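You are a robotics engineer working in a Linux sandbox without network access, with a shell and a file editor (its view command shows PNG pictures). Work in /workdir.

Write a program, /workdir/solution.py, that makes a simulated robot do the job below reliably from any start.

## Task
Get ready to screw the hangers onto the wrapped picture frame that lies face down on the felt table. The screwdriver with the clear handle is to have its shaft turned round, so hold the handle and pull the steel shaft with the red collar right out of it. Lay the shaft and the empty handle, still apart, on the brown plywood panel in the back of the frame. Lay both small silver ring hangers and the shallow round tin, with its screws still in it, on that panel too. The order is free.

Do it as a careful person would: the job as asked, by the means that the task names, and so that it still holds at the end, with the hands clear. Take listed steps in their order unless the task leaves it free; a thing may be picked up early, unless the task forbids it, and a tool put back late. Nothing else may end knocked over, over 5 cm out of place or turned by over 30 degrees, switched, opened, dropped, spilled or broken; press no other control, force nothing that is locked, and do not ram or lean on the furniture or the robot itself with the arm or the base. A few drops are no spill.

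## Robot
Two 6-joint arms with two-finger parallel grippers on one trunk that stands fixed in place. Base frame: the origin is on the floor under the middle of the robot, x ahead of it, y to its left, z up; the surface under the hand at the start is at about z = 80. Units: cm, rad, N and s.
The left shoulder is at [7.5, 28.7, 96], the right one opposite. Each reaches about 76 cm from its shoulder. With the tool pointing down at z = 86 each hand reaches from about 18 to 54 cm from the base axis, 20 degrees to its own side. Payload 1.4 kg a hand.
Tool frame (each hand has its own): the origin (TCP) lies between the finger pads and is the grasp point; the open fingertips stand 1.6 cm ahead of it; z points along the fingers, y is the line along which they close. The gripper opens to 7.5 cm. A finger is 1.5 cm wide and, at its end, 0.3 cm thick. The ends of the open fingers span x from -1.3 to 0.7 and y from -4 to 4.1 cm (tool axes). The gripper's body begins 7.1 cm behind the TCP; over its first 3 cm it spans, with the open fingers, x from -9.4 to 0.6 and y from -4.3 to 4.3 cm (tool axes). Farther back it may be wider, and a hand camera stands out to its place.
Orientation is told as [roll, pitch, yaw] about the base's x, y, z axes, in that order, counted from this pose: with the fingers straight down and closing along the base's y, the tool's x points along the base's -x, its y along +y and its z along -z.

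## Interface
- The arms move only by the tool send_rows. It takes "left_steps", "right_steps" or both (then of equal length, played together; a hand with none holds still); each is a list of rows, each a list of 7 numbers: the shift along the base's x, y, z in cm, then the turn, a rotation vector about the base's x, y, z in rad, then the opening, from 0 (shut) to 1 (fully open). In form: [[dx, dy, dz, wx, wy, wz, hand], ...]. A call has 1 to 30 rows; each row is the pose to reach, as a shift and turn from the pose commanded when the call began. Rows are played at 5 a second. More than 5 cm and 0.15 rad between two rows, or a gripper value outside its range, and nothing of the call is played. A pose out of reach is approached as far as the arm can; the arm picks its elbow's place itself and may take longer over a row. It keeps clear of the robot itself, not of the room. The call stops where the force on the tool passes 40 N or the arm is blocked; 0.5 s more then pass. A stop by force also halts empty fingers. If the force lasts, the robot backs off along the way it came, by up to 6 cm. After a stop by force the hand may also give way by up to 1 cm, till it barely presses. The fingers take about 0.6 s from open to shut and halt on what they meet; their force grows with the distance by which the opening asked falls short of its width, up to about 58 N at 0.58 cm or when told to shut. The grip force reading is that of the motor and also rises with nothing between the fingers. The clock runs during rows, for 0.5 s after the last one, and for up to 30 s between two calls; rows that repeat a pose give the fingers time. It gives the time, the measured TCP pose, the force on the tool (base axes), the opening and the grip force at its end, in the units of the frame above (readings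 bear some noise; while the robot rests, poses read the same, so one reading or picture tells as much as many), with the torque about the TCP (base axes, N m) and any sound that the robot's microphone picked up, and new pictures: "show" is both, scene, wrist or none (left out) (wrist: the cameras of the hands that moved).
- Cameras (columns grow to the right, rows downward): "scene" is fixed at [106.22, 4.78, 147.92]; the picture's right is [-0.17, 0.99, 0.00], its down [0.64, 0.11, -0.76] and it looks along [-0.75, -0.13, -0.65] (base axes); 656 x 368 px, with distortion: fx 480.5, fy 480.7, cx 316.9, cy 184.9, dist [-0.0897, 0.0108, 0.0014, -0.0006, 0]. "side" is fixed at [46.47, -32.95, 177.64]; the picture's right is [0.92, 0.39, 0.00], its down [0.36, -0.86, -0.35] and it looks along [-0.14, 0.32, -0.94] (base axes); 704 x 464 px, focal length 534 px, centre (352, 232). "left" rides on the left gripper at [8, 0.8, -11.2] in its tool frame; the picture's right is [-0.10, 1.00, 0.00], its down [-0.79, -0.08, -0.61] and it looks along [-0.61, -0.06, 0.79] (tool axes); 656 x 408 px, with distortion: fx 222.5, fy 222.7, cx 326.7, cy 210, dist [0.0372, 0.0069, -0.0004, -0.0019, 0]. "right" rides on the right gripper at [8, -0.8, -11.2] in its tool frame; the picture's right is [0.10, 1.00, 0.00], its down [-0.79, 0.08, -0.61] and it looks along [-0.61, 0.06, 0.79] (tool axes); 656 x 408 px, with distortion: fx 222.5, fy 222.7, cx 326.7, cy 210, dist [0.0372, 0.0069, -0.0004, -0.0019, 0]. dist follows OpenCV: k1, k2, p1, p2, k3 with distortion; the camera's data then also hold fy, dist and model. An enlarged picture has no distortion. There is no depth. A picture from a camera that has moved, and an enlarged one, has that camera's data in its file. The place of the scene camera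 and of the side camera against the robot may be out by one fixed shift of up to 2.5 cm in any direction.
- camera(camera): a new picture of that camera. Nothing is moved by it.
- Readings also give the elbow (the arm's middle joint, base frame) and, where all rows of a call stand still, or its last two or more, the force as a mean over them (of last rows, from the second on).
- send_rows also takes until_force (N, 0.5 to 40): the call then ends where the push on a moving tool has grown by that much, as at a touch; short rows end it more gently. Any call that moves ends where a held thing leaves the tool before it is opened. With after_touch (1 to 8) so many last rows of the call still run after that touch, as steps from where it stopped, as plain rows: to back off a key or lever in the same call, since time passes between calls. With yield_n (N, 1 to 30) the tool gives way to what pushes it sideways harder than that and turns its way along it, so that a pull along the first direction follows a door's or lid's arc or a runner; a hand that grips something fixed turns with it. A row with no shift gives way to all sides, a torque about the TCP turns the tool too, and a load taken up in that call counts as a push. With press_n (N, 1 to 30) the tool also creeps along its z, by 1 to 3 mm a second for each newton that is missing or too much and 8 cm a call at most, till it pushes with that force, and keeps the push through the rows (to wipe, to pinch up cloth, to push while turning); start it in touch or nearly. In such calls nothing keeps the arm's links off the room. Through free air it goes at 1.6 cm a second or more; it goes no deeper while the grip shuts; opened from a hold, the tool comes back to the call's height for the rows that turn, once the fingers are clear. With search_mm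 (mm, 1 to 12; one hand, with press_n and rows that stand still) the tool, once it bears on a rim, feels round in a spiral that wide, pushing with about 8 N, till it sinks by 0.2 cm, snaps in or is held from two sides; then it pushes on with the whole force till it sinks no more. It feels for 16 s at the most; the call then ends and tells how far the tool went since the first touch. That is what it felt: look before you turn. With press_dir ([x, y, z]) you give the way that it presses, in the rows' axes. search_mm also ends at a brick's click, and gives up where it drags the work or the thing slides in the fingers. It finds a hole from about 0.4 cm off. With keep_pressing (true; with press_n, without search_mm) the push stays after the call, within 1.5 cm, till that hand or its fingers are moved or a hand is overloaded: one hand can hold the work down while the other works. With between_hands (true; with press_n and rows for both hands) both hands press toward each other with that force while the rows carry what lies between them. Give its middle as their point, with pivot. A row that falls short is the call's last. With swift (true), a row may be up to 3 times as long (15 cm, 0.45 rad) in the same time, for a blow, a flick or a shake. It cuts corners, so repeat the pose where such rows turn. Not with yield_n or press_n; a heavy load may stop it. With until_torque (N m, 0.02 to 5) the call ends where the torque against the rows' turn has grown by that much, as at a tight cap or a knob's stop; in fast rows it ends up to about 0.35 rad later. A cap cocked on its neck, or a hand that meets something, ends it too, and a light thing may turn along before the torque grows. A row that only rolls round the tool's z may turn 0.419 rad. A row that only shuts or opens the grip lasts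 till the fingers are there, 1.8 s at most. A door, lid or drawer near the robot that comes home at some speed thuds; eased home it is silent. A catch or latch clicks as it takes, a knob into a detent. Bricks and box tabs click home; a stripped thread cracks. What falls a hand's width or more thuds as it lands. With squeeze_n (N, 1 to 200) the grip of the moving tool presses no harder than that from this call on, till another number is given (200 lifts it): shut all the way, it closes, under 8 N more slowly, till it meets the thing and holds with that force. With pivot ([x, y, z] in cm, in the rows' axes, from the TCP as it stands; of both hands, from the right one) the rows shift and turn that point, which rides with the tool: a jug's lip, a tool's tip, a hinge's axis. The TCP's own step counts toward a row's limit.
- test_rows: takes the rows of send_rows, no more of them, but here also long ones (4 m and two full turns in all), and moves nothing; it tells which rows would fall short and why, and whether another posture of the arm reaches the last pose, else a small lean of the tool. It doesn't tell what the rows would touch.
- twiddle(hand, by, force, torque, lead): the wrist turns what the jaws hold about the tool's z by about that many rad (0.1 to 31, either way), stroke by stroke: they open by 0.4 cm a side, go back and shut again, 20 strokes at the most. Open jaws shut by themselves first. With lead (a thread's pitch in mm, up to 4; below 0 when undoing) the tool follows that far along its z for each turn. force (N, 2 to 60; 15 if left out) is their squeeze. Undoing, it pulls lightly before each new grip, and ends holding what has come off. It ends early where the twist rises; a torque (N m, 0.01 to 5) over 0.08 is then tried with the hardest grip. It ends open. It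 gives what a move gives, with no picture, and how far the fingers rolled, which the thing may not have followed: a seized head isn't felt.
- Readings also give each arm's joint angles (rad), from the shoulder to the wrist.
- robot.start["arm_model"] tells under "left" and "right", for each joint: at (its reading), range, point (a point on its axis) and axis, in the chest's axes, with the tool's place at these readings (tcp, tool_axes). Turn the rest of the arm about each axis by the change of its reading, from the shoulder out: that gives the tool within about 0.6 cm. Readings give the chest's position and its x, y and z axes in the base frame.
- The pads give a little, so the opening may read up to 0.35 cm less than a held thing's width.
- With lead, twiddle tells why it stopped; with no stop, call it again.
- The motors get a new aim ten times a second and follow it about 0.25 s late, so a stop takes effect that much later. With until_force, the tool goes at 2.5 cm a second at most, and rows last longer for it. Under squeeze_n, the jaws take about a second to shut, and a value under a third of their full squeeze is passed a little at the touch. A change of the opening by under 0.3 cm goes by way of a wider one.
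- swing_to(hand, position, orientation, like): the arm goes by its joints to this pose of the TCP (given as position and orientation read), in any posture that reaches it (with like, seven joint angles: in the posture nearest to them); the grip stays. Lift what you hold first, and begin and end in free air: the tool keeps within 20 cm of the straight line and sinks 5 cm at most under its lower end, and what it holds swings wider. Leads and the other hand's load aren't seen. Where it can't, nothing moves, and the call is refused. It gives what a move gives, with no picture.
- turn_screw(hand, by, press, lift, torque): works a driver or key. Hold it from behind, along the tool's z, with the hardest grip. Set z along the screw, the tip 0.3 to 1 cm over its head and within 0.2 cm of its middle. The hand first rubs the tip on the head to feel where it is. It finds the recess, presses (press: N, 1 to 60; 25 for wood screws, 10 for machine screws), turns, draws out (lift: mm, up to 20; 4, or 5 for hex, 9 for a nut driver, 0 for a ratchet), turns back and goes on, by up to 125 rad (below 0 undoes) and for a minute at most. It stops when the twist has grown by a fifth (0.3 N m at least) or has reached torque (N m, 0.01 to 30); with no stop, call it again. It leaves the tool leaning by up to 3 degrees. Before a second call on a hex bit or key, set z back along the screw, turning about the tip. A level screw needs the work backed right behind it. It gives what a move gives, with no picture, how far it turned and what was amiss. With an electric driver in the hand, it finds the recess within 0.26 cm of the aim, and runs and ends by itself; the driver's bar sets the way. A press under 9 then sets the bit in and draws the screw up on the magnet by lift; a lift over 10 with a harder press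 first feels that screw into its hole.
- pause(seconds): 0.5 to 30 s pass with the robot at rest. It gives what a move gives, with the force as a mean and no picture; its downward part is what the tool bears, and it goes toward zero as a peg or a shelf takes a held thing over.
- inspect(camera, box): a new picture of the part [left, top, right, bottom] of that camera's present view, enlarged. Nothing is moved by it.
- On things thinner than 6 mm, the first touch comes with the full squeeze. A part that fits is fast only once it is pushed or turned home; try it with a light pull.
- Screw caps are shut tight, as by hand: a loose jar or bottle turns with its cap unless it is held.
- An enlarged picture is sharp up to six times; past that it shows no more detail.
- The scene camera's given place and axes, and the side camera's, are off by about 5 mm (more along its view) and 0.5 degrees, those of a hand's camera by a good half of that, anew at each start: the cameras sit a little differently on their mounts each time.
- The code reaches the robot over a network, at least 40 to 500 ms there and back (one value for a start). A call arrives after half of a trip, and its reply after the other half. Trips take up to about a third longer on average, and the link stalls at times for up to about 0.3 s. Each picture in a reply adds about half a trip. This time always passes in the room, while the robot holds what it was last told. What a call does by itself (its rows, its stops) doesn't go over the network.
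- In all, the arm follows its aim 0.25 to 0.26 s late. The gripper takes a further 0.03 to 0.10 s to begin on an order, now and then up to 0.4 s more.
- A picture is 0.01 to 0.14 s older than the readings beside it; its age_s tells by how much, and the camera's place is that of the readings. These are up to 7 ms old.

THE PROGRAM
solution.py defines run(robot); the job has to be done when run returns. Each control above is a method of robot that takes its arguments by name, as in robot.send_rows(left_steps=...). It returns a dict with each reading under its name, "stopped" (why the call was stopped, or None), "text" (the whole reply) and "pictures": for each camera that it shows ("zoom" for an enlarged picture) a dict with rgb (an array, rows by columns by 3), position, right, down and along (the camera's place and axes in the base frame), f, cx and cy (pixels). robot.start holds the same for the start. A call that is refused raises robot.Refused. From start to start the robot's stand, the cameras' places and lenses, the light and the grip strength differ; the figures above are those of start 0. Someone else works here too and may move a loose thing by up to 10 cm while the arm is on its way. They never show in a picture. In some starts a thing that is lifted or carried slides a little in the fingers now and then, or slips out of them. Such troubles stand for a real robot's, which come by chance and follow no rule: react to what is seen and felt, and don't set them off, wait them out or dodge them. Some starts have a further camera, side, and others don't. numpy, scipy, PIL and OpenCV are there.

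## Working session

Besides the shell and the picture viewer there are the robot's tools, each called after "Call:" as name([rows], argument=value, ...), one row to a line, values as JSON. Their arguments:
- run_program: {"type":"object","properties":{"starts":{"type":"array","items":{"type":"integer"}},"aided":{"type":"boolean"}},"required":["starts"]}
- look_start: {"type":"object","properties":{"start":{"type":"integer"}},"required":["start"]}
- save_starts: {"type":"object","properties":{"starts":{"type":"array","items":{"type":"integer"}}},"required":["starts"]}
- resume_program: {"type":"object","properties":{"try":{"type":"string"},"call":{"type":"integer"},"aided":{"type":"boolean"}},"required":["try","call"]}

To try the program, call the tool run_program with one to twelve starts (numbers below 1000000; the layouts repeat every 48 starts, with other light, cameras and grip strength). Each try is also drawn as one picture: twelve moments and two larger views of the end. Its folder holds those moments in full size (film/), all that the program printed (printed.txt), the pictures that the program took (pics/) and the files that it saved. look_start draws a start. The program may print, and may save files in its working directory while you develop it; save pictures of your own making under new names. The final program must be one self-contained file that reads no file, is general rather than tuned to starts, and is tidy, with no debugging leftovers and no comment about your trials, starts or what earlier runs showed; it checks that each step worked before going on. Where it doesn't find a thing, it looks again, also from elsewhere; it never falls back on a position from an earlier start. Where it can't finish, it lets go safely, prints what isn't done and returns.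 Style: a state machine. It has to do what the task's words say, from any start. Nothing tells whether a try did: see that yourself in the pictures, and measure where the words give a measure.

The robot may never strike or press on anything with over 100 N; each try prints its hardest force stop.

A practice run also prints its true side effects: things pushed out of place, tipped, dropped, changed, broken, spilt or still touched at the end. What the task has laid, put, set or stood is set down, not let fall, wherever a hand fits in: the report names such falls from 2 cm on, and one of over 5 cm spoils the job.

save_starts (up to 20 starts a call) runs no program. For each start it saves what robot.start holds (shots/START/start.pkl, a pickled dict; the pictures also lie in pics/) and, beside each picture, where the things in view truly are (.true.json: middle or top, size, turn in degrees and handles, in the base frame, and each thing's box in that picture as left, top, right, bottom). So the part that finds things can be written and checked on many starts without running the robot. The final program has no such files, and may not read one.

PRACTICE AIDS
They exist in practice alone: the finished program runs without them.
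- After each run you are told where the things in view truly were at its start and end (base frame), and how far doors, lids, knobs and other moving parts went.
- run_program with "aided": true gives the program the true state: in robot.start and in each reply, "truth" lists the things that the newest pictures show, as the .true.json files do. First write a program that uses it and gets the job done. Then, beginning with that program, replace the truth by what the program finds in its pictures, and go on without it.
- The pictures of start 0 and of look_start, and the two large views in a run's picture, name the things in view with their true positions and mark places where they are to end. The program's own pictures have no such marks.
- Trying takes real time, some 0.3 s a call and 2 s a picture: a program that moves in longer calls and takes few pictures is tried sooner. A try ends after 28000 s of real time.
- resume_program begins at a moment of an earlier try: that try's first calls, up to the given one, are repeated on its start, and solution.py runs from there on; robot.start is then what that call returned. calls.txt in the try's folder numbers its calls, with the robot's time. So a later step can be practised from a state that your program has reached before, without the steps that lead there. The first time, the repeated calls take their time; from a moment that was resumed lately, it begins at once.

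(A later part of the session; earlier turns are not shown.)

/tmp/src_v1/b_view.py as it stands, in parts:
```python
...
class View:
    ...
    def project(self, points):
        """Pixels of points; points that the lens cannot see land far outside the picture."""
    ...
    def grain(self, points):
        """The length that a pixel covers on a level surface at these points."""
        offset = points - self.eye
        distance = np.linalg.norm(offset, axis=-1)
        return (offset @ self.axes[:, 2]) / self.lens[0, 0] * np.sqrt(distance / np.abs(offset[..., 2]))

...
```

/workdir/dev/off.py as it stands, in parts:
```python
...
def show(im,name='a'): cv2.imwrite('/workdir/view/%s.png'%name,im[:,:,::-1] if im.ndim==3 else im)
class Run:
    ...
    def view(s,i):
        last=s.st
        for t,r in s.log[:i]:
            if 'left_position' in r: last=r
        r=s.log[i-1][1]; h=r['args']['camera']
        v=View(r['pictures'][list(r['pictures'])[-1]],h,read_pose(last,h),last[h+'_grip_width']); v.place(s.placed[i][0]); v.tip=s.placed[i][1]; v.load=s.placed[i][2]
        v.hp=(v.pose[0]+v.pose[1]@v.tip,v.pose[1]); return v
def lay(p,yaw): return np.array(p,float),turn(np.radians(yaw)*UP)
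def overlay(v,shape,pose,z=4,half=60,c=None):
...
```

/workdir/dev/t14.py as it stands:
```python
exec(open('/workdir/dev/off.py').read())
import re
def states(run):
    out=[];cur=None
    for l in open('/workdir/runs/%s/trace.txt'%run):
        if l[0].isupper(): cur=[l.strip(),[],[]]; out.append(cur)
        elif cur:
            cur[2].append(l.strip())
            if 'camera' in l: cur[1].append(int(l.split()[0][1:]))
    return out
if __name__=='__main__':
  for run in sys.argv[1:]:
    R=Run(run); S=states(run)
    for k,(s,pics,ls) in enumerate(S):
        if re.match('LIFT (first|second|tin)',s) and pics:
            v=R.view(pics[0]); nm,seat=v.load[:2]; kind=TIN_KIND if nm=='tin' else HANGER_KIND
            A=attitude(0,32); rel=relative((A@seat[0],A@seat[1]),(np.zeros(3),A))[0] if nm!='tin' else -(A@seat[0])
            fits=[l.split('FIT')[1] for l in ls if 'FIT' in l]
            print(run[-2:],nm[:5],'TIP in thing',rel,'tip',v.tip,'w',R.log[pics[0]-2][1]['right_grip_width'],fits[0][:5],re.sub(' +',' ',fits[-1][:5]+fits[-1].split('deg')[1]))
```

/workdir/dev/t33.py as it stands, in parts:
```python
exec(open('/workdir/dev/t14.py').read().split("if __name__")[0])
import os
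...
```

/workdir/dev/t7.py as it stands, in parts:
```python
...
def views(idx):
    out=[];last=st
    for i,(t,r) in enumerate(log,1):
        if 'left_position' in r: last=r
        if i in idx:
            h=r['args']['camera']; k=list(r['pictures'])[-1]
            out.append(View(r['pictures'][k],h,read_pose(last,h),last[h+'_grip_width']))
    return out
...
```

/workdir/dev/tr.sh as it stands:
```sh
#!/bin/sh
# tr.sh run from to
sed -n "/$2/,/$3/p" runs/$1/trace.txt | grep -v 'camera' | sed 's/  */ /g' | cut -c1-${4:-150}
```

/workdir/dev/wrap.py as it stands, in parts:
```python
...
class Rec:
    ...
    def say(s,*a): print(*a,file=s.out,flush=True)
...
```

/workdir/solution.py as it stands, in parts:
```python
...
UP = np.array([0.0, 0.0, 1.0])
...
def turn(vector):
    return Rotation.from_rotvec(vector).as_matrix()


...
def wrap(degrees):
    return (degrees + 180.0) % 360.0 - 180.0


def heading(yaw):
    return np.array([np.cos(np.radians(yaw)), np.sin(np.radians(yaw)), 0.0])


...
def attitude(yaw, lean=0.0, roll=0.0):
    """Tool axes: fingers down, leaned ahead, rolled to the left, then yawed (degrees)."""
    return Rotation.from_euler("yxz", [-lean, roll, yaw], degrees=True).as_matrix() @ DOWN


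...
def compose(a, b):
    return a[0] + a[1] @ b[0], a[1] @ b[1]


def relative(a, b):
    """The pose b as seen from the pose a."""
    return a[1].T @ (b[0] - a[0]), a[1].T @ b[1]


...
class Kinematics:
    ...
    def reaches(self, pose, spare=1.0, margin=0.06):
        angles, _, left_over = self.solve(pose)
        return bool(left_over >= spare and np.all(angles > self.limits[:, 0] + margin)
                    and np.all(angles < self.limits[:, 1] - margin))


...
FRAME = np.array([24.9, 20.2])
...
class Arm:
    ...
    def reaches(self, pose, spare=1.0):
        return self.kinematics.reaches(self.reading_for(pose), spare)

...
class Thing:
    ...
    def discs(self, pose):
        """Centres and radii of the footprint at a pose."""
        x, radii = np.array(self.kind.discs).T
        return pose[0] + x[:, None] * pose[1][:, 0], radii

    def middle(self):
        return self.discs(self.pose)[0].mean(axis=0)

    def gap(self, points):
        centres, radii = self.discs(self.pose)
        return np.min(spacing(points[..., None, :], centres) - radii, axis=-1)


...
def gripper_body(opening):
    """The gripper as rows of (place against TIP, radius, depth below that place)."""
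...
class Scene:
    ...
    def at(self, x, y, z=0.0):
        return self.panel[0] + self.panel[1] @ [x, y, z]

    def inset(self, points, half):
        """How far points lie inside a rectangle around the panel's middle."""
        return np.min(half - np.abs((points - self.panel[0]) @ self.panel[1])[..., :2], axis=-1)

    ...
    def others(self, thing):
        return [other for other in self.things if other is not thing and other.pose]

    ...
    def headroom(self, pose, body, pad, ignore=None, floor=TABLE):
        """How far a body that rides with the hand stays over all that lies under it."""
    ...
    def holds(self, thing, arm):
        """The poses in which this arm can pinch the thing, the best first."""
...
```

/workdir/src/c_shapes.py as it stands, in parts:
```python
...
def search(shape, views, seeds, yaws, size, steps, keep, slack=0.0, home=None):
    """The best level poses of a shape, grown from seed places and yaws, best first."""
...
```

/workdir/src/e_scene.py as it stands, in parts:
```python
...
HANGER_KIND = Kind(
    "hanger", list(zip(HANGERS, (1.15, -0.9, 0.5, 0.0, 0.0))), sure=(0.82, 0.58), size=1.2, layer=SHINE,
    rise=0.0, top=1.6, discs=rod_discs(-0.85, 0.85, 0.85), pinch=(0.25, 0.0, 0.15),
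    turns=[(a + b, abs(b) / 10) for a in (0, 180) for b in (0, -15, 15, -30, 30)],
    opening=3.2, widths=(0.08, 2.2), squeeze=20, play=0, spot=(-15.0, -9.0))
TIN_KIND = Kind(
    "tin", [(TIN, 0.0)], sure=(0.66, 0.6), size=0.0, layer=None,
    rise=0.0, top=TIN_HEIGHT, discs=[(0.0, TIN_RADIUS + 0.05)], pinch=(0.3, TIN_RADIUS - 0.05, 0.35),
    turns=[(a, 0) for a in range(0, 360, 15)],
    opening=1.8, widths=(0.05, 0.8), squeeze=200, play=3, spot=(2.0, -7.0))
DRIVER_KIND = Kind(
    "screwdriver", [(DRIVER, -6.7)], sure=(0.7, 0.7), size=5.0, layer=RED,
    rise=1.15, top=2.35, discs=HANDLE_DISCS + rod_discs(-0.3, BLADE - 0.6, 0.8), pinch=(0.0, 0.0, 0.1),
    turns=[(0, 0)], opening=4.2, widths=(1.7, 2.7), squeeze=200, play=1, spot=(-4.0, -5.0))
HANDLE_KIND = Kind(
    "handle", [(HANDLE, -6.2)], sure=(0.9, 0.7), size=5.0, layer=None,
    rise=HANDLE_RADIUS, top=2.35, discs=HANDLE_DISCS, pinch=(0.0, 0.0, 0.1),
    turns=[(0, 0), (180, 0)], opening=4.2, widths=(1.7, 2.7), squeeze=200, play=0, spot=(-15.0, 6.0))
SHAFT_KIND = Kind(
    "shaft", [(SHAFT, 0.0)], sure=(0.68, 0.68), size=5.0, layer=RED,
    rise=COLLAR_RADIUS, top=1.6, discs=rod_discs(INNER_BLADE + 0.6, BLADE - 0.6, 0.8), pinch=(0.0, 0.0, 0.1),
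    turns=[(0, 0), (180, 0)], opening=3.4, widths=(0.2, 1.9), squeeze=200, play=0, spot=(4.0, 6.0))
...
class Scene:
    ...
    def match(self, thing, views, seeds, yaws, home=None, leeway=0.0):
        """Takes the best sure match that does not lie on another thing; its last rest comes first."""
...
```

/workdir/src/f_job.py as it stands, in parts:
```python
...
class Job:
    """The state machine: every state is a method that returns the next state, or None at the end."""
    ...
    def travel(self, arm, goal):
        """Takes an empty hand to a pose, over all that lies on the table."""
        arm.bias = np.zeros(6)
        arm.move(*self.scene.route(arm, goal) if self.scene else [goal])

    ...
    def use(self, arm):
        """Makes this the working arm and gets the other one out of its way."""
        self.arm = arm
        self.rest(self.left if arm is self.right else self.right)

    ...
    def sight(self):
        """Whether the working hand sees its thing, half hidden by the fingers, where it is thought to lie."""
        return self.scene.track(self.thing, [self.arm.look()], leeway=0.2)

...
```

```bash
cd /workdir; cat > dev/ov.py <<'E'
exec(open('/workdir/dev/t14.py').read().split("if __name__")[0])
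# ov.py ncols zoom half run:regex ... : overlay of the best match on the pictures of these states
n,z,half=map(int,sys.argv[1:4]); ims=[]
KINDS={k.name:k for k in (HANGER_KIND,TIN_KIND,DRIVER_KIND,HANDLE_KIND,SHAFT_KIND)}
for a in sys.argv[4:]:
    run,pat=a.split(':'); R=Run(run)
    for name,idx,ls in states(run):
        if not re.match(pat,name): continue
        i=None
        for l in ls:
            if 'camera' in l: i=int(l.split()[0][1:])
            m=re.search(r'SEE (\w+) (\w+) rest (\d) ([-\d.]+)/\d@\[(.*?)\] y(-?\d+)',l)
            if m and i and (len(sys.argv[4].split('|'))==1 or True):
                pose=lay([float(x) for x in m[5].split()],float(m[6]))
                im=overlay(R.view(i),KINDS[m[1]].rests[int(m[3])][0],pose,z=z,half=half)
                cv2.putText(im,'%s %s %s %s r%s'%(run.split('start')[1],name[:4],m[1][:4],m[4],m[3]),(3,14),0,.5,(255,255,0)); ims.append(im)
while len(ims)%n: ims.append(ims[0]*0)
show(np.vstack([np.hstack(ims[k:k+n]) for k in range(0,len(ims),n)]))
E
python dev/ov.py 4 2 70 '011_start5:GRASP tin' '011_start3:GRASP tin' '011_start68:GRASP tin' '011_start49:GRASP hanger' '011_start4:(GRASP|SET_DOWN) hanger|REVIEW'; dev/tr.sh 011_start5 '^APPROACH tin' '^CARRY'
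```

```text
APPROACH tin right [35.45 18.83 85.73]
 #71 r t 149.6 n 29 [47.75, -31.11, 86.47] F [0.3, 0.1, 2.3] w 1.84 0.1 
 miss [0.3 0. 0.3] 
 SEE tin True rest 0 0.85/0@[ 47.7 -26.86 80. ] y0 0.14/0@[ 46.5 -25.99 80. ] y0 0.0s
GRASP tin right [ 47.68 -30.74 84.72]
 #73 r t 152.0 n 4 [47.38, -31.23, 84.22] F [-0.3, 0.2, 1.8] w 1.84 0.1 
 miss [-0.1 0.06 -0.07] 
 settle [-0.1 0.06 -0.07]
 #74 r t 153.8 n 5 [47.35, -31.29, 82.21] F [1.4, -0.4, 3.4] w 1.84 0.1 
 miss [-0.14 -0.02 0.13] 
 SEE tin True rest 0 0.48/0@[ 47.63 -26.65 80. ] y0 0.13/0@[ 47. -27.23 80. ] y0 0.0s
 #76 r t 155.7 n 2 [47.46, -31.14, 82.19] F [-1.9, -1.5, 4.0] w 1.8 0.1 
 miss [ 0.04 -0.24 0.12] 
 #77 r t 156.9 n 2 [47.67, -30.91, 82.21] F [-0.7, -1.1, 3.9] w 1.8 0.1 
 miss [ 0.26 -0.01 0.14] 
 settle [ 0.26 -0.01 0.14]
 #78 r t 159.1 n 5 [47.83, -30.66, 82.24] F [-2.2, -0.8, 3.2] w 0.45 50.8 
LIFT tin right [ 47.76 -30.45 80.52]
 #79 r t 160.7 n 4 [47.53, -30.61, 83.87] F [3.0, -1.3, -1.5] w 0.44 50.5 
 miss [-0.34 0.05 -0.38] room -1.00
 FIT 0.70 [ 0.05 -0. -0.05] deg [-0.65 -0.66 -0. ]
 FIT 0.70 [ 0. -0. -0.03] deg [-0.4 -0.42 -0. ]
CARRY tin right [ 47.42 -30.39 82.1 ]
```

View /workdir/view/a.png

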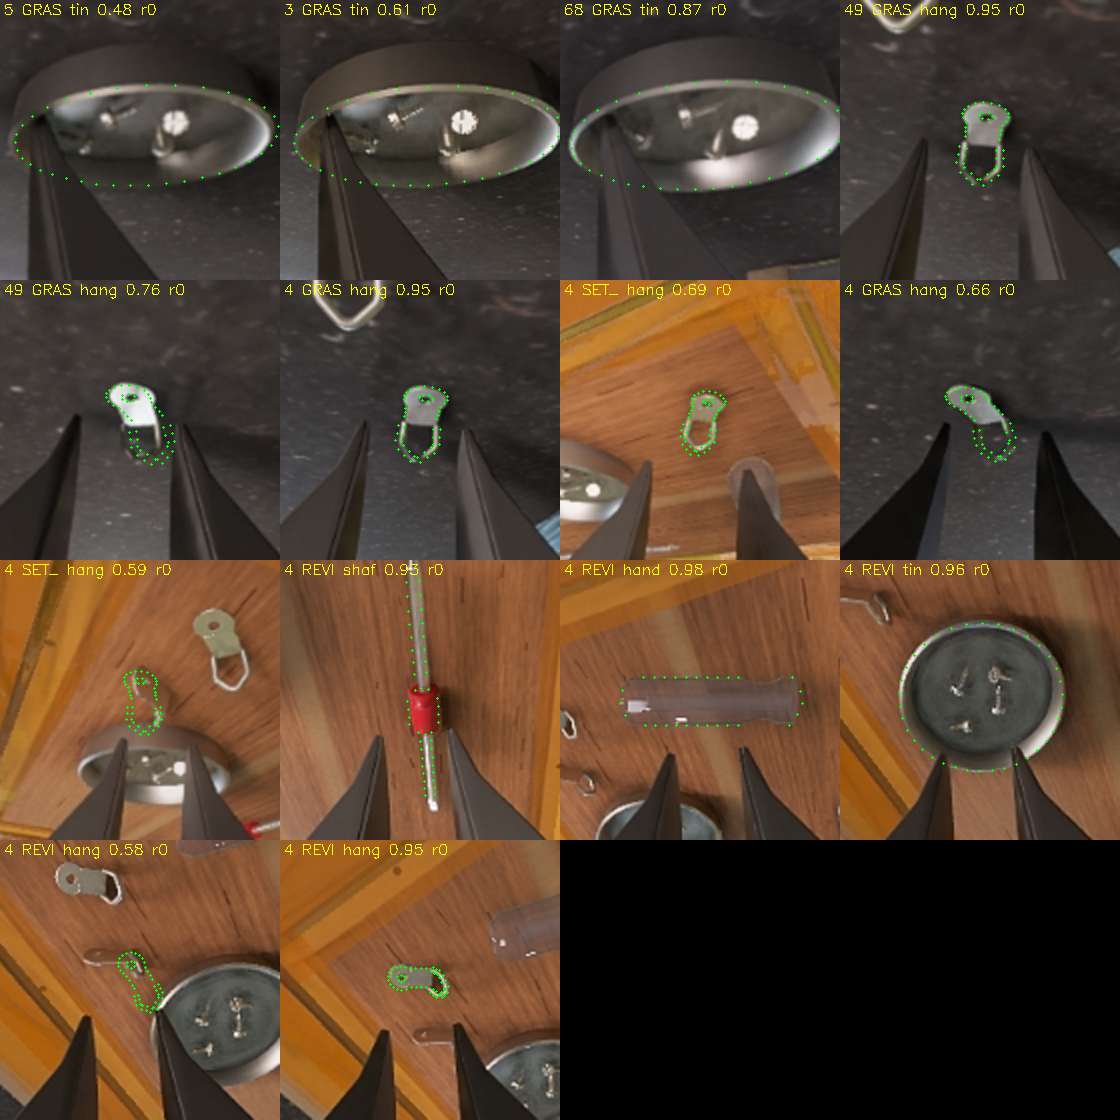

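```bash
cd /workdir; sed -i 's/leeway=0.2)/leeway=0.27)/' src/f_job.py; grep -n leeway src/*.py
cat > dev/scramble.py <<'E'

# dev only: the robot itself shifts the things after the survey, and then forgets that it did
def _scramble(j):
    sc=j.scene; rb=j.link.robot; arm=j.right
    rng=np.random.default_rng(int(j.views[0].rgb.sum())%100000)
    stale=[(t.pose,t.rest) for t in sc.things]; told=[]
    present=Job.present; Job.present=lambda s: s.carry
    for th in [sc.things[k] for k in rng.permutation(4)[:MOVED]]:
        hold=next(sc.holds(th,arm),None); goal=None
        for _ in range(300 if hold else 0):
            d=rng.uniform(3,10)*heading(rng.uniform(0,360)); a=rng.uniform(-40,40); m=th.middle(); R=turn(np.radians(a)*UP)
            new=(m+d+R@(th.pose[0]-m),R@th.pose[1]); c,r=th.discs(new); q=(c-sc.panel[0])@sc.panel[1]
            if np.max(sc.inset(c,FRAME)+r)>-1.5 or min(np.min(o.gap(c)-r) for o in sc.others(th))<1.5: continue
            if np.any((q[:,1]-r<-58)|((q[:,0]+r>10)&(q[:,1]-r<-49))|(q[:,0]-r<-19)): continue
            g=compose(new,relative(th.pose,hold))
            if arm.reaches(g,1.2) and sc.headroom(g,gripper_body(th.kind.opening),.4,th)>-.6: goal=g; break
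        if goal is None: continue
        sc.berth=lambda *a,goal=goal: goal
        j.thing=th; j.use(arm); j.hold=relative(th.pose,hold); j.berth=goal; state=j.approach
        while state!=j.choose: state=state()
        del sc.berth; told.append('%s(%.0f,%.0f,%.0f)'%(th.kind.name[:3],d[0],d[1],a))
    Job.present=present
    for t,(p,r) in zip(sc.things,stale): t.pose,t.rest,t.seen,t.tries=p,r,True,0
    j.travel(arm,(sc.at(-10,-7,7),attitude(50,25)))
    rb.odd.append('MOVED '+' '.join(told)); rb.say('SCRAMBLED - -',*told)
_ft=Job.find_things
def _find_things(j):
    r=_ft(j); _scramble(j); return r
Job.find_things=_find_things
MOVED=3
E
cat > build.sh <<'E'
#!/bin/sh
cd /workdir
if [ "$1" = final ]; then cat src/*.py > solution.py; else cat src/*.py dev/wrap.py $* > solution.py; fi
python -c "import solution"
E
./build.sh dev/scramble.py
```

```text
src/e_scene.py:169:    def track(self, thing, views, leeway=0.0):
src/e_scene.py:174:        return self.match(thing, views, seeds, yaws, thing.pose, leeway)
src/e_scene.py:188:    def match(self, thing, views, seeds, yaws, home=None, leeway=0.0):
src/e_scene.py:196:                least = kind.sure[int(self.margin(thing, pose) > 0.5)] - leeway
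src/f_job.py:85:        return self.scene.track(self.thing, [self.arm.look()], leeway=0.27)
```

Call:
run_program(starts=[10,11,12,13,14,15])

```text
start 10: the program ran to its end; ended at 369 s after 186 calls; force stops 0; side effects: none; picture: runs/012_start10/film.png
truly, at the start (base frame, cm): screwdriver middle [57.9, -11.4, 81.2], turned 3.0 degrees; frame back top [50.0, 22.5, 82.1], turned -90.0 degrees; picture hanger middle [51.9, -6.0, 80.7], turned 0.0 degrees; picture hanger middle [44.9, -8.0, 80.7], turned 0.0 degrees; screw tin middle [48.0, -22.0, 80.7], turned -90.0 degrees; wrapped picture frame middle [50.0, 22.5, 81.3], turned -90.0 degrees; cardboard strip middle [54.9, -41.5, 80.1], turned -90.0 degrees; hanging cord middle [52.2, -61.7, 80.2]; stapler base middle [61.7, -41.5, 80.2], turned to 0.1 degrees (shut 170.0, open 0.0); screwdriver shaft middle [57.8, -6.0, 81.1], turned 3.0 degrees
truly, at the end (base frame, cm): screwdriver middle [39.1, 23.5, 83.3], turned -30.0 degrees; frame back top [50.0, 22.5, 82.1], turned -90.0 degrees; picture hanger middle [36.6, 13.5, 82.8], turned 54.0 degrees; picture hanger middle [40.4, 17.6, 82.8], turned 52.0 degrees; screw tin middle [47.9, 16.4, 82.8], turned -94.0 degrees; wood screw middle [46.8, 18.1, 82.8], turned -47.0 degrees; wood screw middle [46.2, 15.9, 82.8], turned 25.0 degrees; wood screw middle [47.9, 17.8, 82.8], turned 106.0 degrees; wrapped picture frame middle [50.0, 22.5, 81.3], turned -90.0 degrees; wood screw middle [48.7, 14.8, 82.8], turned -174.0 degrees; cardboard strip middle [54.9, -41.5, 80.1], turned -90.0 degrees; screwdriver shaft middle [55.0, 28.8, 82.9], turned -92.0 degrees; stapler base middle [61.7, -41.5, 80.2], turned to 0.1 degrees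 (shut 170.0, open 0.0); hanging cord middle [52.2, -61.7, 80.2]
truly, parts that move: stapler base turns from 170 (shut) to 0 (open) degrees: 0.1 at the start, 0.1 to 0.1 on the way, 0.1 at the end; stapler handle turns from 0 (shut) to 8 (open) degrees: -0 at the start, -0 to -0 on the way, -0 at the end
Done.
MOVED han(1,-7,-33) han(-6,-0,-10) tin(-4,-2,6) seek:tin seek:hanger seek:hanger

start 11: the program ran to its end; ended at 380 s after 185 calls; force stops 0; side effects: none; picture: runs/012_start11/film.png
truly, at the start (base frame, cm): screwdriver middle [57.9, -16.4, 81.2], turned 3.0 degrees; frame back top [50.0, 17.5, 82.1], turned -90.0 degrees; picture hanger middle [51.9, -11.0, 80.7], turned 0.0 degrees; picture hanger middle [44.9, -13.0, 80.7], turned 0.0 degrees; screw tin middle [48.0, -27.0, 80.7], turned -90.0 degrees; wrapped picture frame middle [50.0, 17.5, 81.3], turned -90.0 degrees; cardboard strip middle [54.9, -46.5, 80.1], turned -90.0 degrees; hanging cord middle [52.2, -66.7, 80.2]; screwdriver shaft middle [57.8, -11.0, 81.1], turned 3.0 degrees; stapler base middle [61.7, -46.5, 80.2], turned to 0.1 degrees (shut 170.0, open 0.0)
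truly, at the end (base frame, cm): screwdriver middle [37.6, 22.4, 83.3], turned -15.0 degrees; frame back top [50.0, 17.5, 82.1], turned -90.0 degrees; picture hanger middle [36.6, 9.3, 82.8], turned 51.0 degrees; picture hanger middle [41.4, 9.1, 83.0], turned 45.0 degrees; screw tin middle [51.4, 11.5, 82.8], turned -89.0 degrees; wrapped picture frame middle [50.0, 17.5, 81.3], turned -90.0 degrees; screwdriver shaft middle [53.9, 23.4, 82.9], turned -100.0 degrees; wood screw middle [50.7, 13.1, 82.8], turned -45.0 degrees; cardboard strip middle [54.9, -46.5, 80.1], turned -90.0 degrees; wood screw middle [50.3, 11.0, 82.8], turned 25.0 degrees; wood screw middle [51.7, 12.7, 82.8], turned 108.0 degrees; wood screw middle [52.7, 9.9, 82.8], turned 179.0 degrees
truly, parts that move: stapler base turns from 170 (shut) to 0 (open) degrees: 0.1 at the start, 0.1 to 0.1 on the way, 0.1 at the end; stapler handle turns from 0 (shut) to 8 (open) degrees: -0 at the start, -0 to -0 on the way, -0 at the end
Done.
MOVED han(5,7,36) tin(-4,3,-17) han(-9,-3,-7) seek:tin seek:hanger seek:hanger

start 12: the program ran to its end; ended at 368 s after 186 calls; force stops 0; side effects: none; picture: runs/012_start12/film.png
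truly, at the start (base frame, cm): screwdriver middle [52.9, -16.4, 81.2], turned 3.0 degrees; frame back top [45.0, 17.5, 82.1], turned -90.0 degrees; picture hanger middle [46.9, -11.0, 80.7], turned 0.0 degrees; picture hanger middle [39.9, -13.0, 80.7], turned 0.0 degrees; screw tin middle [43.0, -27.0, 80.7], turned -90.0 degrees; wrapped picture frame middle [45.0, 17.5, 81.3], turned -90.0 degrees; cardboard strip middle [49.9, -46.5, 80.1], turned -90.0 degrees; wood screw middle [41.8, -27.6, 80.6], turned 25.0 degrees; wood screw middle [44.2, -28.8, 80.6], turned -179.0 degrees; wood screw middle [42.4, -25.5, 80.6], turned -50.0 degrees; hanging cord middle [47.2, -66.7, 80.2]; stapler base middle [56.7, -46.5, 80.2], turned to 0.1 degrees (shut 170.0, open 0.0); screwdriver shaft middle [52.8, -11.0, 81.1], turned 3.0 degrees; stapler middle [60.3, -37.6, 80.5], turned 68.0 degrees; stapler handle middle [61.0, -35.9, 82.2], turned to -0.0 degrees (shut 0.0, open 8.0)
truly, at the end (base frame, cm): screwdriver middle [32.2, 21.5, 83.3], turned -10.0 degrees; frame back top [45.0, 17.5, 82.1], turned -90.0 degrees; picture hanger middle [31.8, 9.5, 82.8], turned 57.0 degrees; picture hanger middle [35.9, 9.2, 82.8], turned 49.0 degrees; screw tin middle [47.8, 10.7, 82.8], turned -37.0 degrees; wrapped picture frame middle [45.0, 17.5, 81.3], turned -90.0 degrees; cardboard strip middle [49.9, -46.5, 80.1], turned -90.0 degrees; screwdriver shaft middle [49.6, 23.0, 82.9], turned -103.0 degrees; wood screw middle [46.5, 11.4, 82.8], turned -5.0 degrees; wood screw middle [47.4, 12.0, 82.8], turned 149.0 degrees; wood screw middle [47.5, 9.2, 82.8], turned 70.0 degrees; wood screw middle [49.8, 10.5, 82.8], turned -142.0 degrees; stapler base middle [56.7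, -46.5, 80.2], turned to 0.1 degrees (shut 170.0, open 0.0); stapler handle middle [61.0, -35.9, 82.2], turned to -0.0 degrees (shut 0.0, open 8.0); stapler middle [60.3, -37.6, 80.5], turned 68.0 degrees; hanging cord middle [47.2, -66.7, 80.2]
truly, parts that move: stapler base turns from 170 (shut) to 0 (open) degrees: 0.1 at the start, 0.1 to 0.1 on the way, 0.1 at the end; stapler handle turns from 0 (shut) to 8 (open) degrees: -0 at the start, -0 to -0 on the way, -0 at the end
Done.
MOVED scr(1,-4,6) han(-3,-5,-16) tin(2,3,7) seek:tin seek:hanger

start 13: the program ran to its end; ended at 614 s after 300 calls; force stops 0; side effects: none; picture: runs/012_start13/film.png
truly, at the start (base frame, cm): screwdriver middle [57.9, -11.4, 81.2], turned 3.0 degrees; frame back top [50.0, 22.5, 82.1], turned -90.0 degrees; picture hanger middle [51.9, -6.0, 80.7], turned 0.0 degrees; picture hanger middle [44.9, -8.0, 80.7], turned 0.0 degrees; screw tin middle [48.0, -22.0, 80.7], turned -90.0 degrees; wrapped picture frame middle [50.0, 22.5, 81.3], turned -90.0 degrees; cardboard strip middle [54.9, -41.5, 80.1], turned -90.0 degrees; hanging cord middle [52.2, -61.7, 80.2]; wood screw middle [46.8, -22.6, 80.6], turned 25.0 degrees; screwdriver shaft middle [57.8, -5.9, 81.1], turned 3.0 degrees; stapler base middle [61.7, -41.4, 80.2], turned to 0.1 degrees (shut 170.0, open 0.0)
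truly, at the end (base frame, cm): screwdriver middle [38.6, 22.3, 83.3], turned -31.0 degrees; frame back top [50.0, 22.5, 82.1], turned -90.0 degrees; picture hanger middle [36.7, 14.6, 82.8], turned 53.0 degrees; picture hanger middle [48.3, -12.3, 81.1], turned -20.0 degrees; screw tin middle [46.8, 16.2, 82.8], turned -95.0 degrees; wrapped picture frame middle [50.0, 22.5, 81.3], turned -90.0 degrees; screwdriver shaft middle [54.5, 28.9, 82.9], turned -93.0 degrees; cardboard strip middle [54.9, -41.5, 80.1], turned -90.0 degrees; hanging cord middle [52.2, -61.7, 80.2]; stapler base middle [61.7, -41.4, 80.2], turned to 0.1 degrees (shut 170.0, open 0.0)
truly, parts that move: stapler base turns from 170 (shut) to 0 (open) degrees: 0.1 at the start, 0.1 to 0.1 on the way, 0.1 at the end; stapler handle turns from 0 (shut) to 8 (open) degrees: -0 at the start, -0 to -0 on the way, -0 at the end
Not done: hanger
MOVED tin(4,-4,-4) han(2,-4,-21) han(-9,2,19) seek:tin seek:hanger seek:hanger seek:hanger seek:hanger seek:hanger seek:hanger seek:hanger seek:hanger seek:hanger

start 14: the program ran to its end; ended at 378 s after 190 calls; force stops 0; side effects: none; picture: runs/012_start14/film.png
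truly, at the start (base frame, cm): screwdriver middle [57.9, -16.4, 81.2], turned 3.0 degrees; frame back top [50.0, 17.5, 82.1], turned -90.0 degrees; picture hanger middle [51.9, -11.0, 80.7], turned 0.0 degrees; picture hanger middle [44.9, -13.0, 80.7], turned 0.0 degrees; screw tin middle [48.0, -27.0, 80.7], turned -90.0 degrees; wrapped picture frame middle [50.0, 17.5, 81.3], turned -90.0 degrees; screwdriver shaft middle [57.8, -11.0, 81.1], turned 3.0 degrees
truly, at the end (base frame, cm): screwdriver middle [38.1, 22.2, 83.3], turned -17.0 degrees; frame back top [50.0, 17.5, 82.1], turned -90.0 degrees; picture hanger middle [36.7, 9.4, 82.8], turned 50.0 degrees; picture hanger middle [41.3, 8.8, 82.8], turned 45.0 degrees; screw tin middle [50.7, 11.6, 82.8], turned -68.0 degrees; wrapped picture frame middle [50.0, 17.5, 81.3], turned -90.0 degrees; wood screw middle [49.6, 12.7, 82.8], turned -30.0 degrees; wood screw middle [50.7, 12.9, 82.8], turned 121.0 degrees; screwdriver shaft middle [54.9, 23.0, 82.9], turned -99.0 degrees; wood screw middle [49.8, 10.5, 82.8], turned 47.0 degrees; cardboard strip middle [54.9, -46.5, 80.1], turned -90.0 degrees; wood screw middle [52.5, 10.4, 82.8], turned -157.0 degrees
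truly, parts that move: stapler handle turns from 0 (shut) to 8 (open) degrees: -0 at the start, -0 to -0 on the way, -0 at the end; stapler base turns from 170 (shut) to 0 (open) degrees: 0.1 at the start, 0.1 to 0.1 on the way, 0.1 at the end
Done.
MOVED han(3,6,-18) han(0,-4,-13) scr(-1,-8,-7) seek:screwdriver seek:hanger seek:hanger

start 15: the program ran to its end; ended at 382 s after 194 calls; force stops 0; side effects: none; picture: runs/012_start15/film.png
truly, at the start (base frame, cm): screwdriver middle [52.9, -16.4, 81.2], turned 3.0 degrees; frame back top [45.0, 17.5, 82.1], turned -90.0 degrees; picture hanger middle [46.9, -11.0, 80.7], turned 0.0 degrees; picture hanger middle [39.9, -13.0, 80.7], turned 0.0 degrees; screw tin middle [43.0, -27.0, 80.7], turned -90.0 degrees; wrapped picture frame middle [45.0, 17.5, 81.3], turned -90.0 degrees; cardboard strip middle [49.9, -46.5, 80.1], turned -90.0 degrees; wood screw middle [41.8, -27.6, 80.6], turned 25.0 degrees; wood screw middle [44.2, -28.8, 80.6], turned -179.0 degrees; wood screw middle [42.4, -25.5, 80.6], turned -50.0 degrees; hanging cord middle [47.2, -66.7, 80.2]; stapler base middle [56.7, -46.4, 80.2], turned to 0.1 degrees (shut 170.0, open 0.0); screwdriver shaft middle [52.8, -10.9, 81.1], turned 3.0 degrees; stapler middle [60.3, -37.6, 80.5], turned 68.0 degrees; stapler handle middle [61.0, -35.9, 82.2], turned to -0.0 degrees (shut 0.0, open 8.0)
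truly, at the end (base frame, cm): screwdriver middle [32.1, 23.6, 83.3], turned -10.0 degrees; frame back top [45.0, 17.5, 82.1], turned -90.0 degrees; picture hanger middle [31.0, 9.2, 82.8], turned 61.0 degrees; picture hanger middle [35.6, 9.6, 82.8], turned 49.0 degrees; screw tin middle [46.6, 11.2, 82.8], turned -66.0 degrees; wrapped picture frame middle [45.0, 17.5, 81.3], turned -90.0 degrees; screwdriver shaft middle [49.2, 23.1, 82.9], turned -99.0 degrees; wood screw middle [45.4, 12.0, 82.8], turned -40.0 degrees; cardboard strip middle [49.9, -46.5, 80.1], turned -90.0 degrees; wood screw middle [46.3, 12.3, 82.8], turned 132.0 degrees; wood screw middle [45.8, 10.0, 82.8], turned 51.0 degrees; wood screw middle [48.6, 9.7, 82.8], turned -158.0 degrees; stapler base middle [56.7, -46.4, 80.2], turned to 0.1 degrees (shut 170.0, open 0.0); stapler handle middle [61.0, -35.9, 82.2], turned to -0.0 degrees (shut 0.0, open 8.0); stapler middle [60.3, -37.6, 80.5], turned 68.0 degrees; hanging cord middle [47.2, -66.7, 80.2]
truly, parts that move: stapler base turns from 170 (shut) to 0 (open) degrees: 0.1 at the start, 0.1 to 0.1 on the way, 0.1 at the end; stapler handle turns from 0 (shut) to 8 (open) degrees: -0 at the start, -0 to -0 on the way, -0 at the end
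Done.
MOVED scr(-1,-6,-10) han(0,-4,-25) tin(-6,-8,-28) seek:screwdriver seek:tin seek:hanger
```

```bash
cd /workdir; grep -n -E '^[A-Z]|SEE' runs/012_start13/trace.txt | grep -v -E 'CARRY|PRESENT|SURVEY' | sed 's/  */ /g' | cut -c1-130 | sed -n '12,110p'
```

```text
79:SET_DOWN tin right [ 53.4 -29.99 81.73]
89: SEE tin True rest 0 0.77/0@[ 52.95 -25.75 80. ] y-3 0.25/0@[ 54.29 -26.64 80. ] y-3 0.0s
90:APPROACH hanger right [ 50.68 -30.2 83.74]
94: SEE hanger True rest 0 0.97/0@[45.3 -7.8 80. ] y0 0.0s
95:GRASP hanger right [46.23 -7.92 84.19]
102: SEE hanger True rest 0 0.91/0@[45.33 -7.8 80. ] y0 0.43/0@[46.15 -8.29 80. ] y-40 0.0s
105:LIFT hanger right [46.28 -7.65 80.08]
111:SET_DOWN hanger right [ 48.33 -12.06 81.56]
121: SEE hanger True rest 4 0.56/4@[ 49.55 -11.73 80. ] y41 0.55/1@[ 49.73 -12.36 80. ] y-20 0.1s
122:APPROACH hanger right [ 45.86 -11.44 83.6 ]
126: SEE hanger True rest 0 0.97/0@[52.32 -5.73 80. ] y-1 0.29/0@[53.09 -6.16 80. ] y-36 0.0s
127:GRASP hanger right [53.08 -5.68 84.27]
134: SEE hanger True rest 0 0.94/0@[52.32 -5.73 80. ] y-1 0.40/0@[53.05 -6.26 80. ] y-51 0.0s
137:LIFT hanger right [53.38 -5.72 80.09]
143:SET_DOWN hanger right [44.29 -3.11 81.49]
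152: SEE hanger True rest 0 0.97/0@[43.34 -3.41 80. ] y17 0.27/0@[44.19 -4.08 80. ] y4 0.0s
155:SCRAMBLED - - tin(4,-4,-4) han(2,-4,-21) han(-9,2,19)
156:PLAN screwdriver right [39.58 14.71 89.28]
158:APPROACH screwdriver right [39.58 14.71 89.28]
162: SEE screwdriver True rest 0 0.88/0@[58.33 -5.44 81.15] y91 0.27/0@[57.75 -6.18 81.15] y97 0.0s
163:GRASP screwdriver right [ 58.55 -11.97 84.91]
170: SEE screwdriver True rest 0 0.71/0@[58.36 -5.35 81.15] y91 0.51/0@[58.05 -5.42 81.15] y94 0.0s
173:LIFT screwdriver right [ 58.6 -12.05 80.22]
197:EYE_COLLAR screwdriver right [39.72 18.36 85.55]
213:PINCH_STEEL screwdriver right [39.7 18.36 85.5 ]
220:PULL screwdriver right [39.71 18.35 85.47]
229:PART screwdriver right [37.61 18.16 84.62]
238:SET_DOWN shaft left [57.76 28.92 83.88]
247: SEE shaft True rest 0 0.90/0@[54.95 29.23 82.88] y-3 0.77/0@[55.25 29.19 82.88] y-2 0.0s
258:SET_DOWN handle right [38.11 21.34 83.65]
268: SEE handle True rest 0 0.97/0@[42.14 27.55 83.27] y58 0.86/0@[42.9 29.13 83.27] y59 0.0s
269:PLAN tin right [36.73 18.45 85.21]
271:APPROACH tin right [36.73 18.45 85.21]
275: SEE tin False rest 0 0.0s
276:SEEK tin right [ 49.51 -25.52 84.36]
280: SEE tin True rest 0 0.91/0@[ 52.98 -25.82 80. ] y0 0.27/0@[ 58.73 -21.88 80. ] y0 0.1s
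281:PLAN tin right [ 45.57 -22.37 90.87]
283:APPROACH tin right [ 45.57 -22.37 90.87]
287: SEE tin True rest 0 0.81/0@[ 53.01 -25.79 80. ] y0 0.20/0@[ 53.74 -26.51 80. ] y0 0.0s
288:GRASP tin right [ 52.78 -29.63 84.53]
295: SEE tin True rest 0 0.54/0@[ 53.04 -25.33 80. ] y0 0.13/0@[ 53.31 -26.93 80. ] y0 0.0s
302:LIFT tin right [ 53.22 -29.13 80.53]
329:SET_DOWN tin right [47.9 13.21 84.05]
339: SEE tin True rest 0 0.43/0@[47.78 17.61 82.1 ] y16 0.34/0@[48.2 17.42 82.1 ] y16 0.0s
340:PLAN hanger right [46.05 11.63 85.97]
342:APPROACH hanger right [46.05 11.63 85.97]
346: SEE hanger False rest 0 0.20/1@[53.01 -6.27 80. ] y-8 0.13/3@[52.44 -6.23 80. ] y31 0.2s
347:SEEK hanger right [53.3 -5.6 84.72]
351: SEE hanger True rest 0 0.92/0@[43.36 -3.39 80. ] y14 0.70/0@[ 48.88 -11.65 80. ] y-46 0.3s
352:PLAN hanger right [49.41 -7.29 90.91]
354:APPROACH hanger right [49.41 -7.29 90.91]
358: SEE hanger False rest 0 0.27/2@[45.27 -7.66 80. ] y-5 0.16/0@[45.3 -7.74 80. ] y-2 0.2s
359:SEEK hanger right [45.96 -7.88 84.17]
363: SEE hanger False rest 0 0.93/0@[43.35 -3.39 80. ] y17 0.73/2@[43.47 -3.45 80. ] y22 1.3s
367: SEE hanger False rest 0 0.61/1@[ 49.29 -11.77 80. ] y-40 0.57/4@[39.53 2.16 82.6 ] y-161 1.6s
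371: SEE hanger False rest 0 0.66/0@[43.3 -3.6 80. ] y1 0.65/0@[43.3 -3.61 80. ] y-2 1.6s
375: SEE hanger False rest 0 0.93/0@[43.34 -3.39 80. ] y17 0.81/2@[ 48.92 -11.71 80. ] y-43 1.5s
379: SEE hanger False rest 0 0.95/0@[43.32 -3.38 80. ] y14 0.79/2@[43.45 -3.43 80. ] y20 1.4s
383: SEE hanger False rest 0 0.96/0@[43.32 -3.41 80. ] y17 0.81/2@[43.51 -3.41 80. ] y20 1.6s
387: SEE hanger False rest 0 0.59/1@[48.97 -1.11 80. ] y70 0.55/3@[47.92 -1.54 80. ] y166 1.2s
391: SEE hanger False rest 0 0.70/2@[41.95 6.68 82.6 ] y104 0.62/0@[43.01 6.37 82.6 ] y14 1.5s
395: SEE hanger False rest 0 0.92/0@[43.31 -3.4 80. ] y14 0.75/4@[43.55 -3.96 80. ] y32 1.4s
401: SEE hanger True rest 3 0.70/3@[45. 13.14 82.1 ] y-54 0.69/2@[52.9 2.45 80. ] y17 1.5s
402:PLAN hanger left [38.12 14.36 93.06]
406:APPROACH hanger right [ 24. -35.9 101.28]
410: SEE hanger True rest 0 0.97/0@[43.36 -3.42 80. ] y18 0.27/0@[44.09 -2.9 80. ] y46 0.0s
411:GRASP hanger right [44.36 -3.32 84.28]
418: SEE hanger True rest 0 0.98/0@[43.36 -3.42 80. ] y18 0.29/0@[44.13 -3.11 80. ] y20 0.0s
421:LIFT hanger right [44.27 -3.07 80.08]
432:SET_DOWN hanger right [37.28 15.15 83.43]
441: SEE hanger True rest 0 0.97/0@[37.14 14.89 82.1 ] y54 0.76/0@[36.89 14.73 82.1 ] y49 0.0s
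442:REVIEW hanger right [36.14 13.04 85.98]
448: SEE shaft True rest 0 0.94/0@[54.95 29.23 82.88] y-3 0.91/0@[54.67 29.27 82.88] y-3 0.0s
452: SEE handle True rest 0 0.98/0@[42.02 27.46 83.27] y58 0.74/0@[43.37 26.29 83.27] y46 0.0s
456: SEE tin True rest 0 0.84/0@[47.18 16.47 82.1 ] y16 0.23/0@[47.91 16.49 82.1 ] y16 0.0s
460: SEE hanger False rest 3 0.43/0@[44.61 13.14 82.1 ] y-64 0.41/0@[44.41 13.42 82.1 ] y-66 0.1s
464: SEE hanger True rest 0 0.92/0@[37.02 14.65 82.1 ] y58 0.49/0@[38.5 15.33 82.1 ] y-2 0.0s
465:SEEK hanger left [34.53 16.33 91.17]
469: SEE hanger False rest 3 0.86/2@[37.04 14.69 82.1 ] y56 0.72/1@[34.15 9.79 82.6 ] y-148 1.6s
473: SEE hanger False rest 3 0.90/2@[37.17 14.78 82.1 ] y56 0.76/3@[37.17 14.97 82.1 ] y30 1.5s
477: SEE hanger True rest 0 0.69/1@[32.79 6.49 82.6 ] y17 0.67/2@[50.38 19.6 82.1 ] y128 1.2s
478:REVIEW hanger left [42.46 7.94 93.8 ]
482: SEE shaft True rest 0 0.92/0@[54.98 29.5 82.88] y-1 0.89/0@[54.67 29.52 82.88] y-3 0.0s
486: SEE handle True rest 0 0.99/0@[42.02 27.46 83.27] y58 0.92/0@[42.45 27.18 83.27] y53 0.0s
490: SEE tin True rest 0 0.95/0@[47.18 16.5 82.1 ] y16 0.33/0@[46.9 15.6 82.1] y16 0.0s
494: SEE hanger False rest 0 0.52/4@[50.23 19.34 82.1 ] y132 0.49/4@[49.82 19.71 82.1 ] y140 0.1s
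498: SEE hanger True rest 0 0.92/0@[37.02 14.65 82.1 ] y58 0.53/0@[38.56 15.3 82.1 ] y-3 0.0s
499:SEEK hanger left [34.43 16.02 90.96]
503: SEE hanger False rest 0 0.75/4@[36.87 10.38 82.6 ] y-143 0.70/2@[36.76 8.06 82.6 ] y178 1.3s
507: SEE hanger True rest 0 0.85/0@[37.09 14.7 82.1 ] y53 0.73/2@[29.5 9.42 82.6 ] y162 1.6s
508:REVIEW hanger left [40.67 20.55 92.92]
512: SEE shaft True rest 0 0.94/0@[54.98 29.5 82.88] y-1 0.90/0@[54.7 29.52 82.88] y-1 0.0s
516: SEE handle True rest 0 0.99/0@[42.02 27.43 83.27] y58 0.93/0@[42.42 27.18 83.27] y53 0.0s
520: SEE tin True rest 0 0.92/0@[47.24 16.53 82.1 ] y16 0.25/0@[46.75 15.6 82.1 ] y16 0.0s
524: SEE hanger False rest 0 0.36/4@[51.27 17.36 82.1 ] y112 0.35/1@[51.72 17.19 82.1 ] y58 0.1s
528: SEE hanger True rest 0 0.94/0@[37.02 14.65 82.1 ] y58 0.59/0@[38.35 15.36 82.1 ] y-8 0.0s
529:SEEK hanger left [34.18 15.94 90.88]
533: SEE hanger True rest 0 0.61/0@[66.13 4.15 82.6 ] y-166 0.59/2@[61.61 29.11 82.1 ] y-155 1.4s
534:REVIEW hanger left [49.27 18.06 93.14]
```

```bash
cd /workdir; dev/tr.sh 012_start13 '^GRASP hanger' '^APPROACH' | sed -n '1,28p' | cut -c1-120; python - <<'E'
exec(open('/workdir/dev/t14.py').read().split("if __name__")[0])
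R=Run('012_start13'); S=states('012_start13'); ims=[]
P=np.array([48.9,-11.9,80.8])
for name,idx,ls in S[14:]:
    for i in idx:
        v=R.view(i); u=v.project(P).astype(int)
        if 30<u[0]<626 and 30<u[1]<378 and v.grain(P)<.1 and v.clear[u[1],u[0]] and len(ims)<12 and (ims or name.startswith('SET_DOWN hanger')):
            im=cv2.resize(v.rgb[u[1]-30:u[1]+30,u[0]-30:u[0]+30],None,fx=4,fy=4,interpolation=cv2.INTER_CUBIC); cv2.putText(im,'%d %s %s'%(i,name[:8],(v.eye-P).round()),(3,14),0,.45,(255,255,0)); ims.append(im)
while len(ims)%4: ims.append(ims[0]*0)
show(np.vstack([np.hstack(ims[k:k+4]) for k in range(0,len(ims),4)]))
E
```

```text
GRASP hanger right [46.23 -7.92 84.19]
 #46 r t 101.3 n 3 [45.38, -8.28, 83.83] F [0.3, -0.2, 1.6] w 3.22 0.1 
 miss [-0.09 -0.09 -0.1 ] 
 settle [-0.09 -0.09 -0.1 ]
 #47 r t 103.0 n 5 [45.43, -8.18, 81.48] F [1.2, -0.4, 2.1] w 3.22 0.1 
 miss [-0.03 0. -0.03] 
 SEE hanger True rest 0 0.91/0@[45.33 -7.8 80. ] y0 0.43/0@[46.15 -8.29 80. ] y-40 0.0s
 settle [-0.06 -0.02 -0.03]
 #49 r t 106.3 n 5 [45.53, -8.02, 81.44] F [-0.9, -1.0, 2.5] w 1.44 16.4 
LIFT hanger right [46.28 -7.65 80.08]
 #50 r t 107.8 n 4 [45.42, -8.17, 83.26] F [0.7, 0.6, -2.2] w 1.44 17.3 
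 miss [-0.12 -0.14 -0.2 ] room -0.84
CARRY hanger right [46.16 -7.8 81.89]
 #51 r t 111.1 n 13 [47.54, -12.35, 82.96] F [-3.0, -1.3, 1.2] w 1.44 16.8 
 miss [ 0.05 -0.1 0.21] room -1.17
SET_DOWN hanger right [ 48.33 -12.06 81.56]
 settle [ 0.05 -0.1 0.21]
 #52 r t 112.9 n 6 [48.0, -12.17, 81.96] F [0.5, 0.3, 4.7] w 1.43 16.1 
 miss [0.55 0.08 0.68] room -2.18
 #53 r t 114.7 n 3 [48.16, -12.03, 81.87] F [-0.3, 0.2, 3.8] w 1.44 16.2 
 #54 r t 116.9 n 5 [47.97, -11.9, 81.45] F [-0.2, 0.8, 3.1] w 2.14 0.0 
 #55 r t 118.6 n 4 [48.14, -11.71, 81.49] F [-2.0, -1.5, 2.7] w 3.15 0.1 
 #56 r t 120.2 n 5 [45.07, -11.71, 85.03] F [3.8, 2.5, -0.6] w 3.15 0.0 
 miss [-0.51 -0.87 -0.69] 
 SEE hanger True rest 4 0.56/4@[ 49.55 -11.73 80. ] y41 0.55/1@[ 49.73 -12.36 80. ] y-20 0.1s
APPROACH hanger right [ 45.86 -11.44 83.6 ]
GRASP hanger right [53.08 -5.68 84.27]
 #60 r t 125.3 n 3 [52.52, -6.48, 84.02] F [0.1, -0.1, 2.0] w 3.15 0.1 Traceback (most recent call last):
  File "<stdin>", line 6, in <module>
  File "<string>", line 23, in view
KeyError: 87
```

View /workdir/view/a.png

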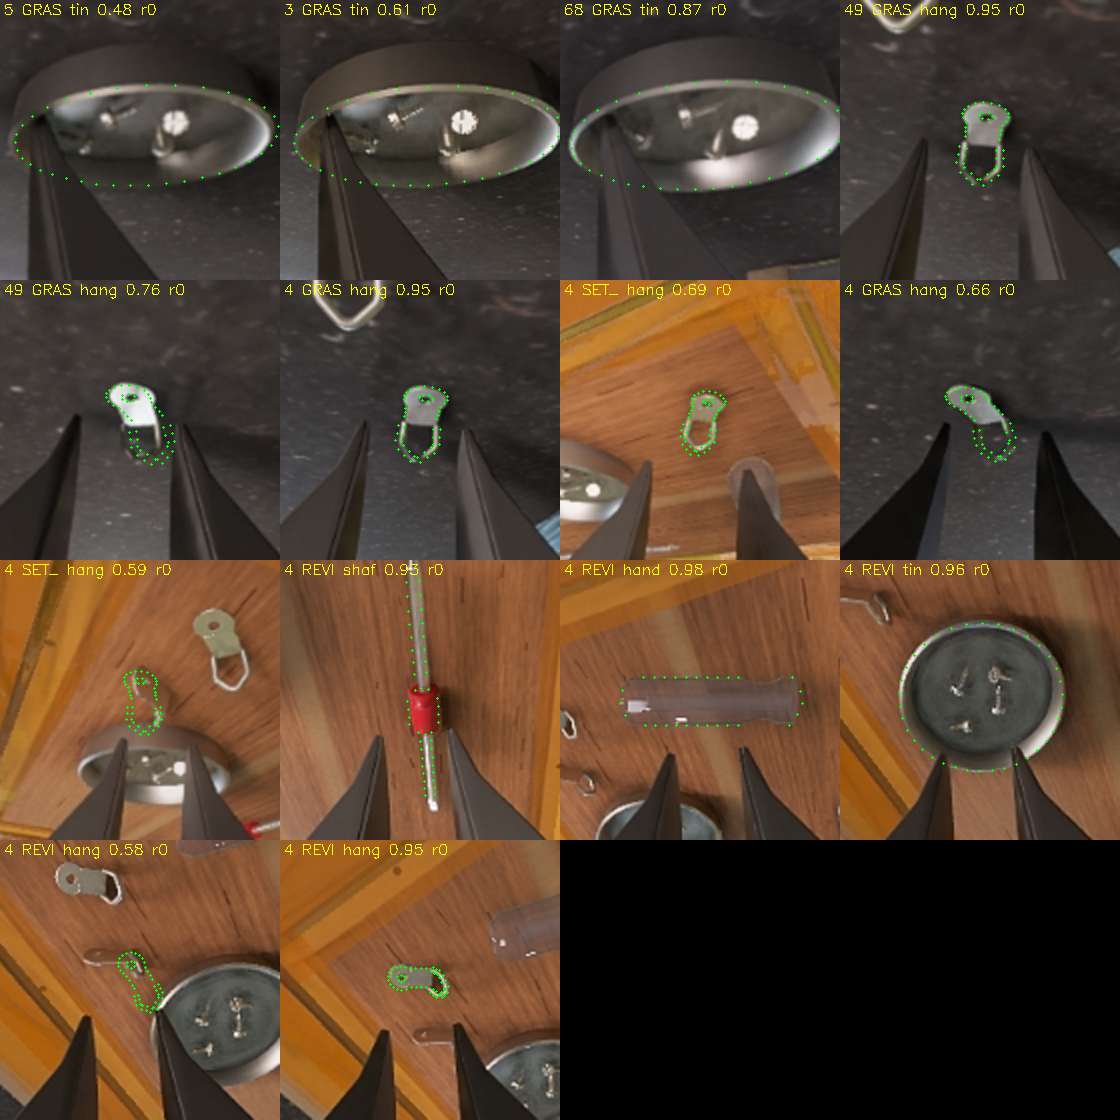

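```bash
cd /workdir; cat > dev/crops.py <<'E'
exec(open('/workdir/dev/t14.py').read().split("if __name__")[0])
# crops.py run x y z first_call : enlarged crops of one place in all close pictures from that call on
R=Run(sys.argv[1]); P=np.array(list(map(float,sys.argv[2:5]))); ims=[]
for i in sorted(R.placed):
    if i<int(sys.argv[5]): continue
    v=R.view(i); u=v.project(P).astype(int)
    if 25<u[0]<631 and 25<u[1]<383 and v.grain(P)<.11 and v.clear[u[1],u[0]] and len(ims)<12:
        im=cv2.resize(v.rgb[u[1]-25:u[1]+25,u[0]-25:u[0]+25],None,fx=4,fy=4,interpolation=cv2.INTER_CUBIC); cv2.putText(im,'%d %s'%(i,(v.eye-P).round()),(3,14),0,.45,(255,255,0)); ims.append(im)
while len(ims)%4: ims.append(ims[0]*0)
show(np.vstack([np.hstack(ims[k:k+4]) for k in range(0,len(ims),4)]))
E
python dev/crops.py 012_start13 48.9 -11.9 80.8 57 && echo ok
```

```text
ok
```

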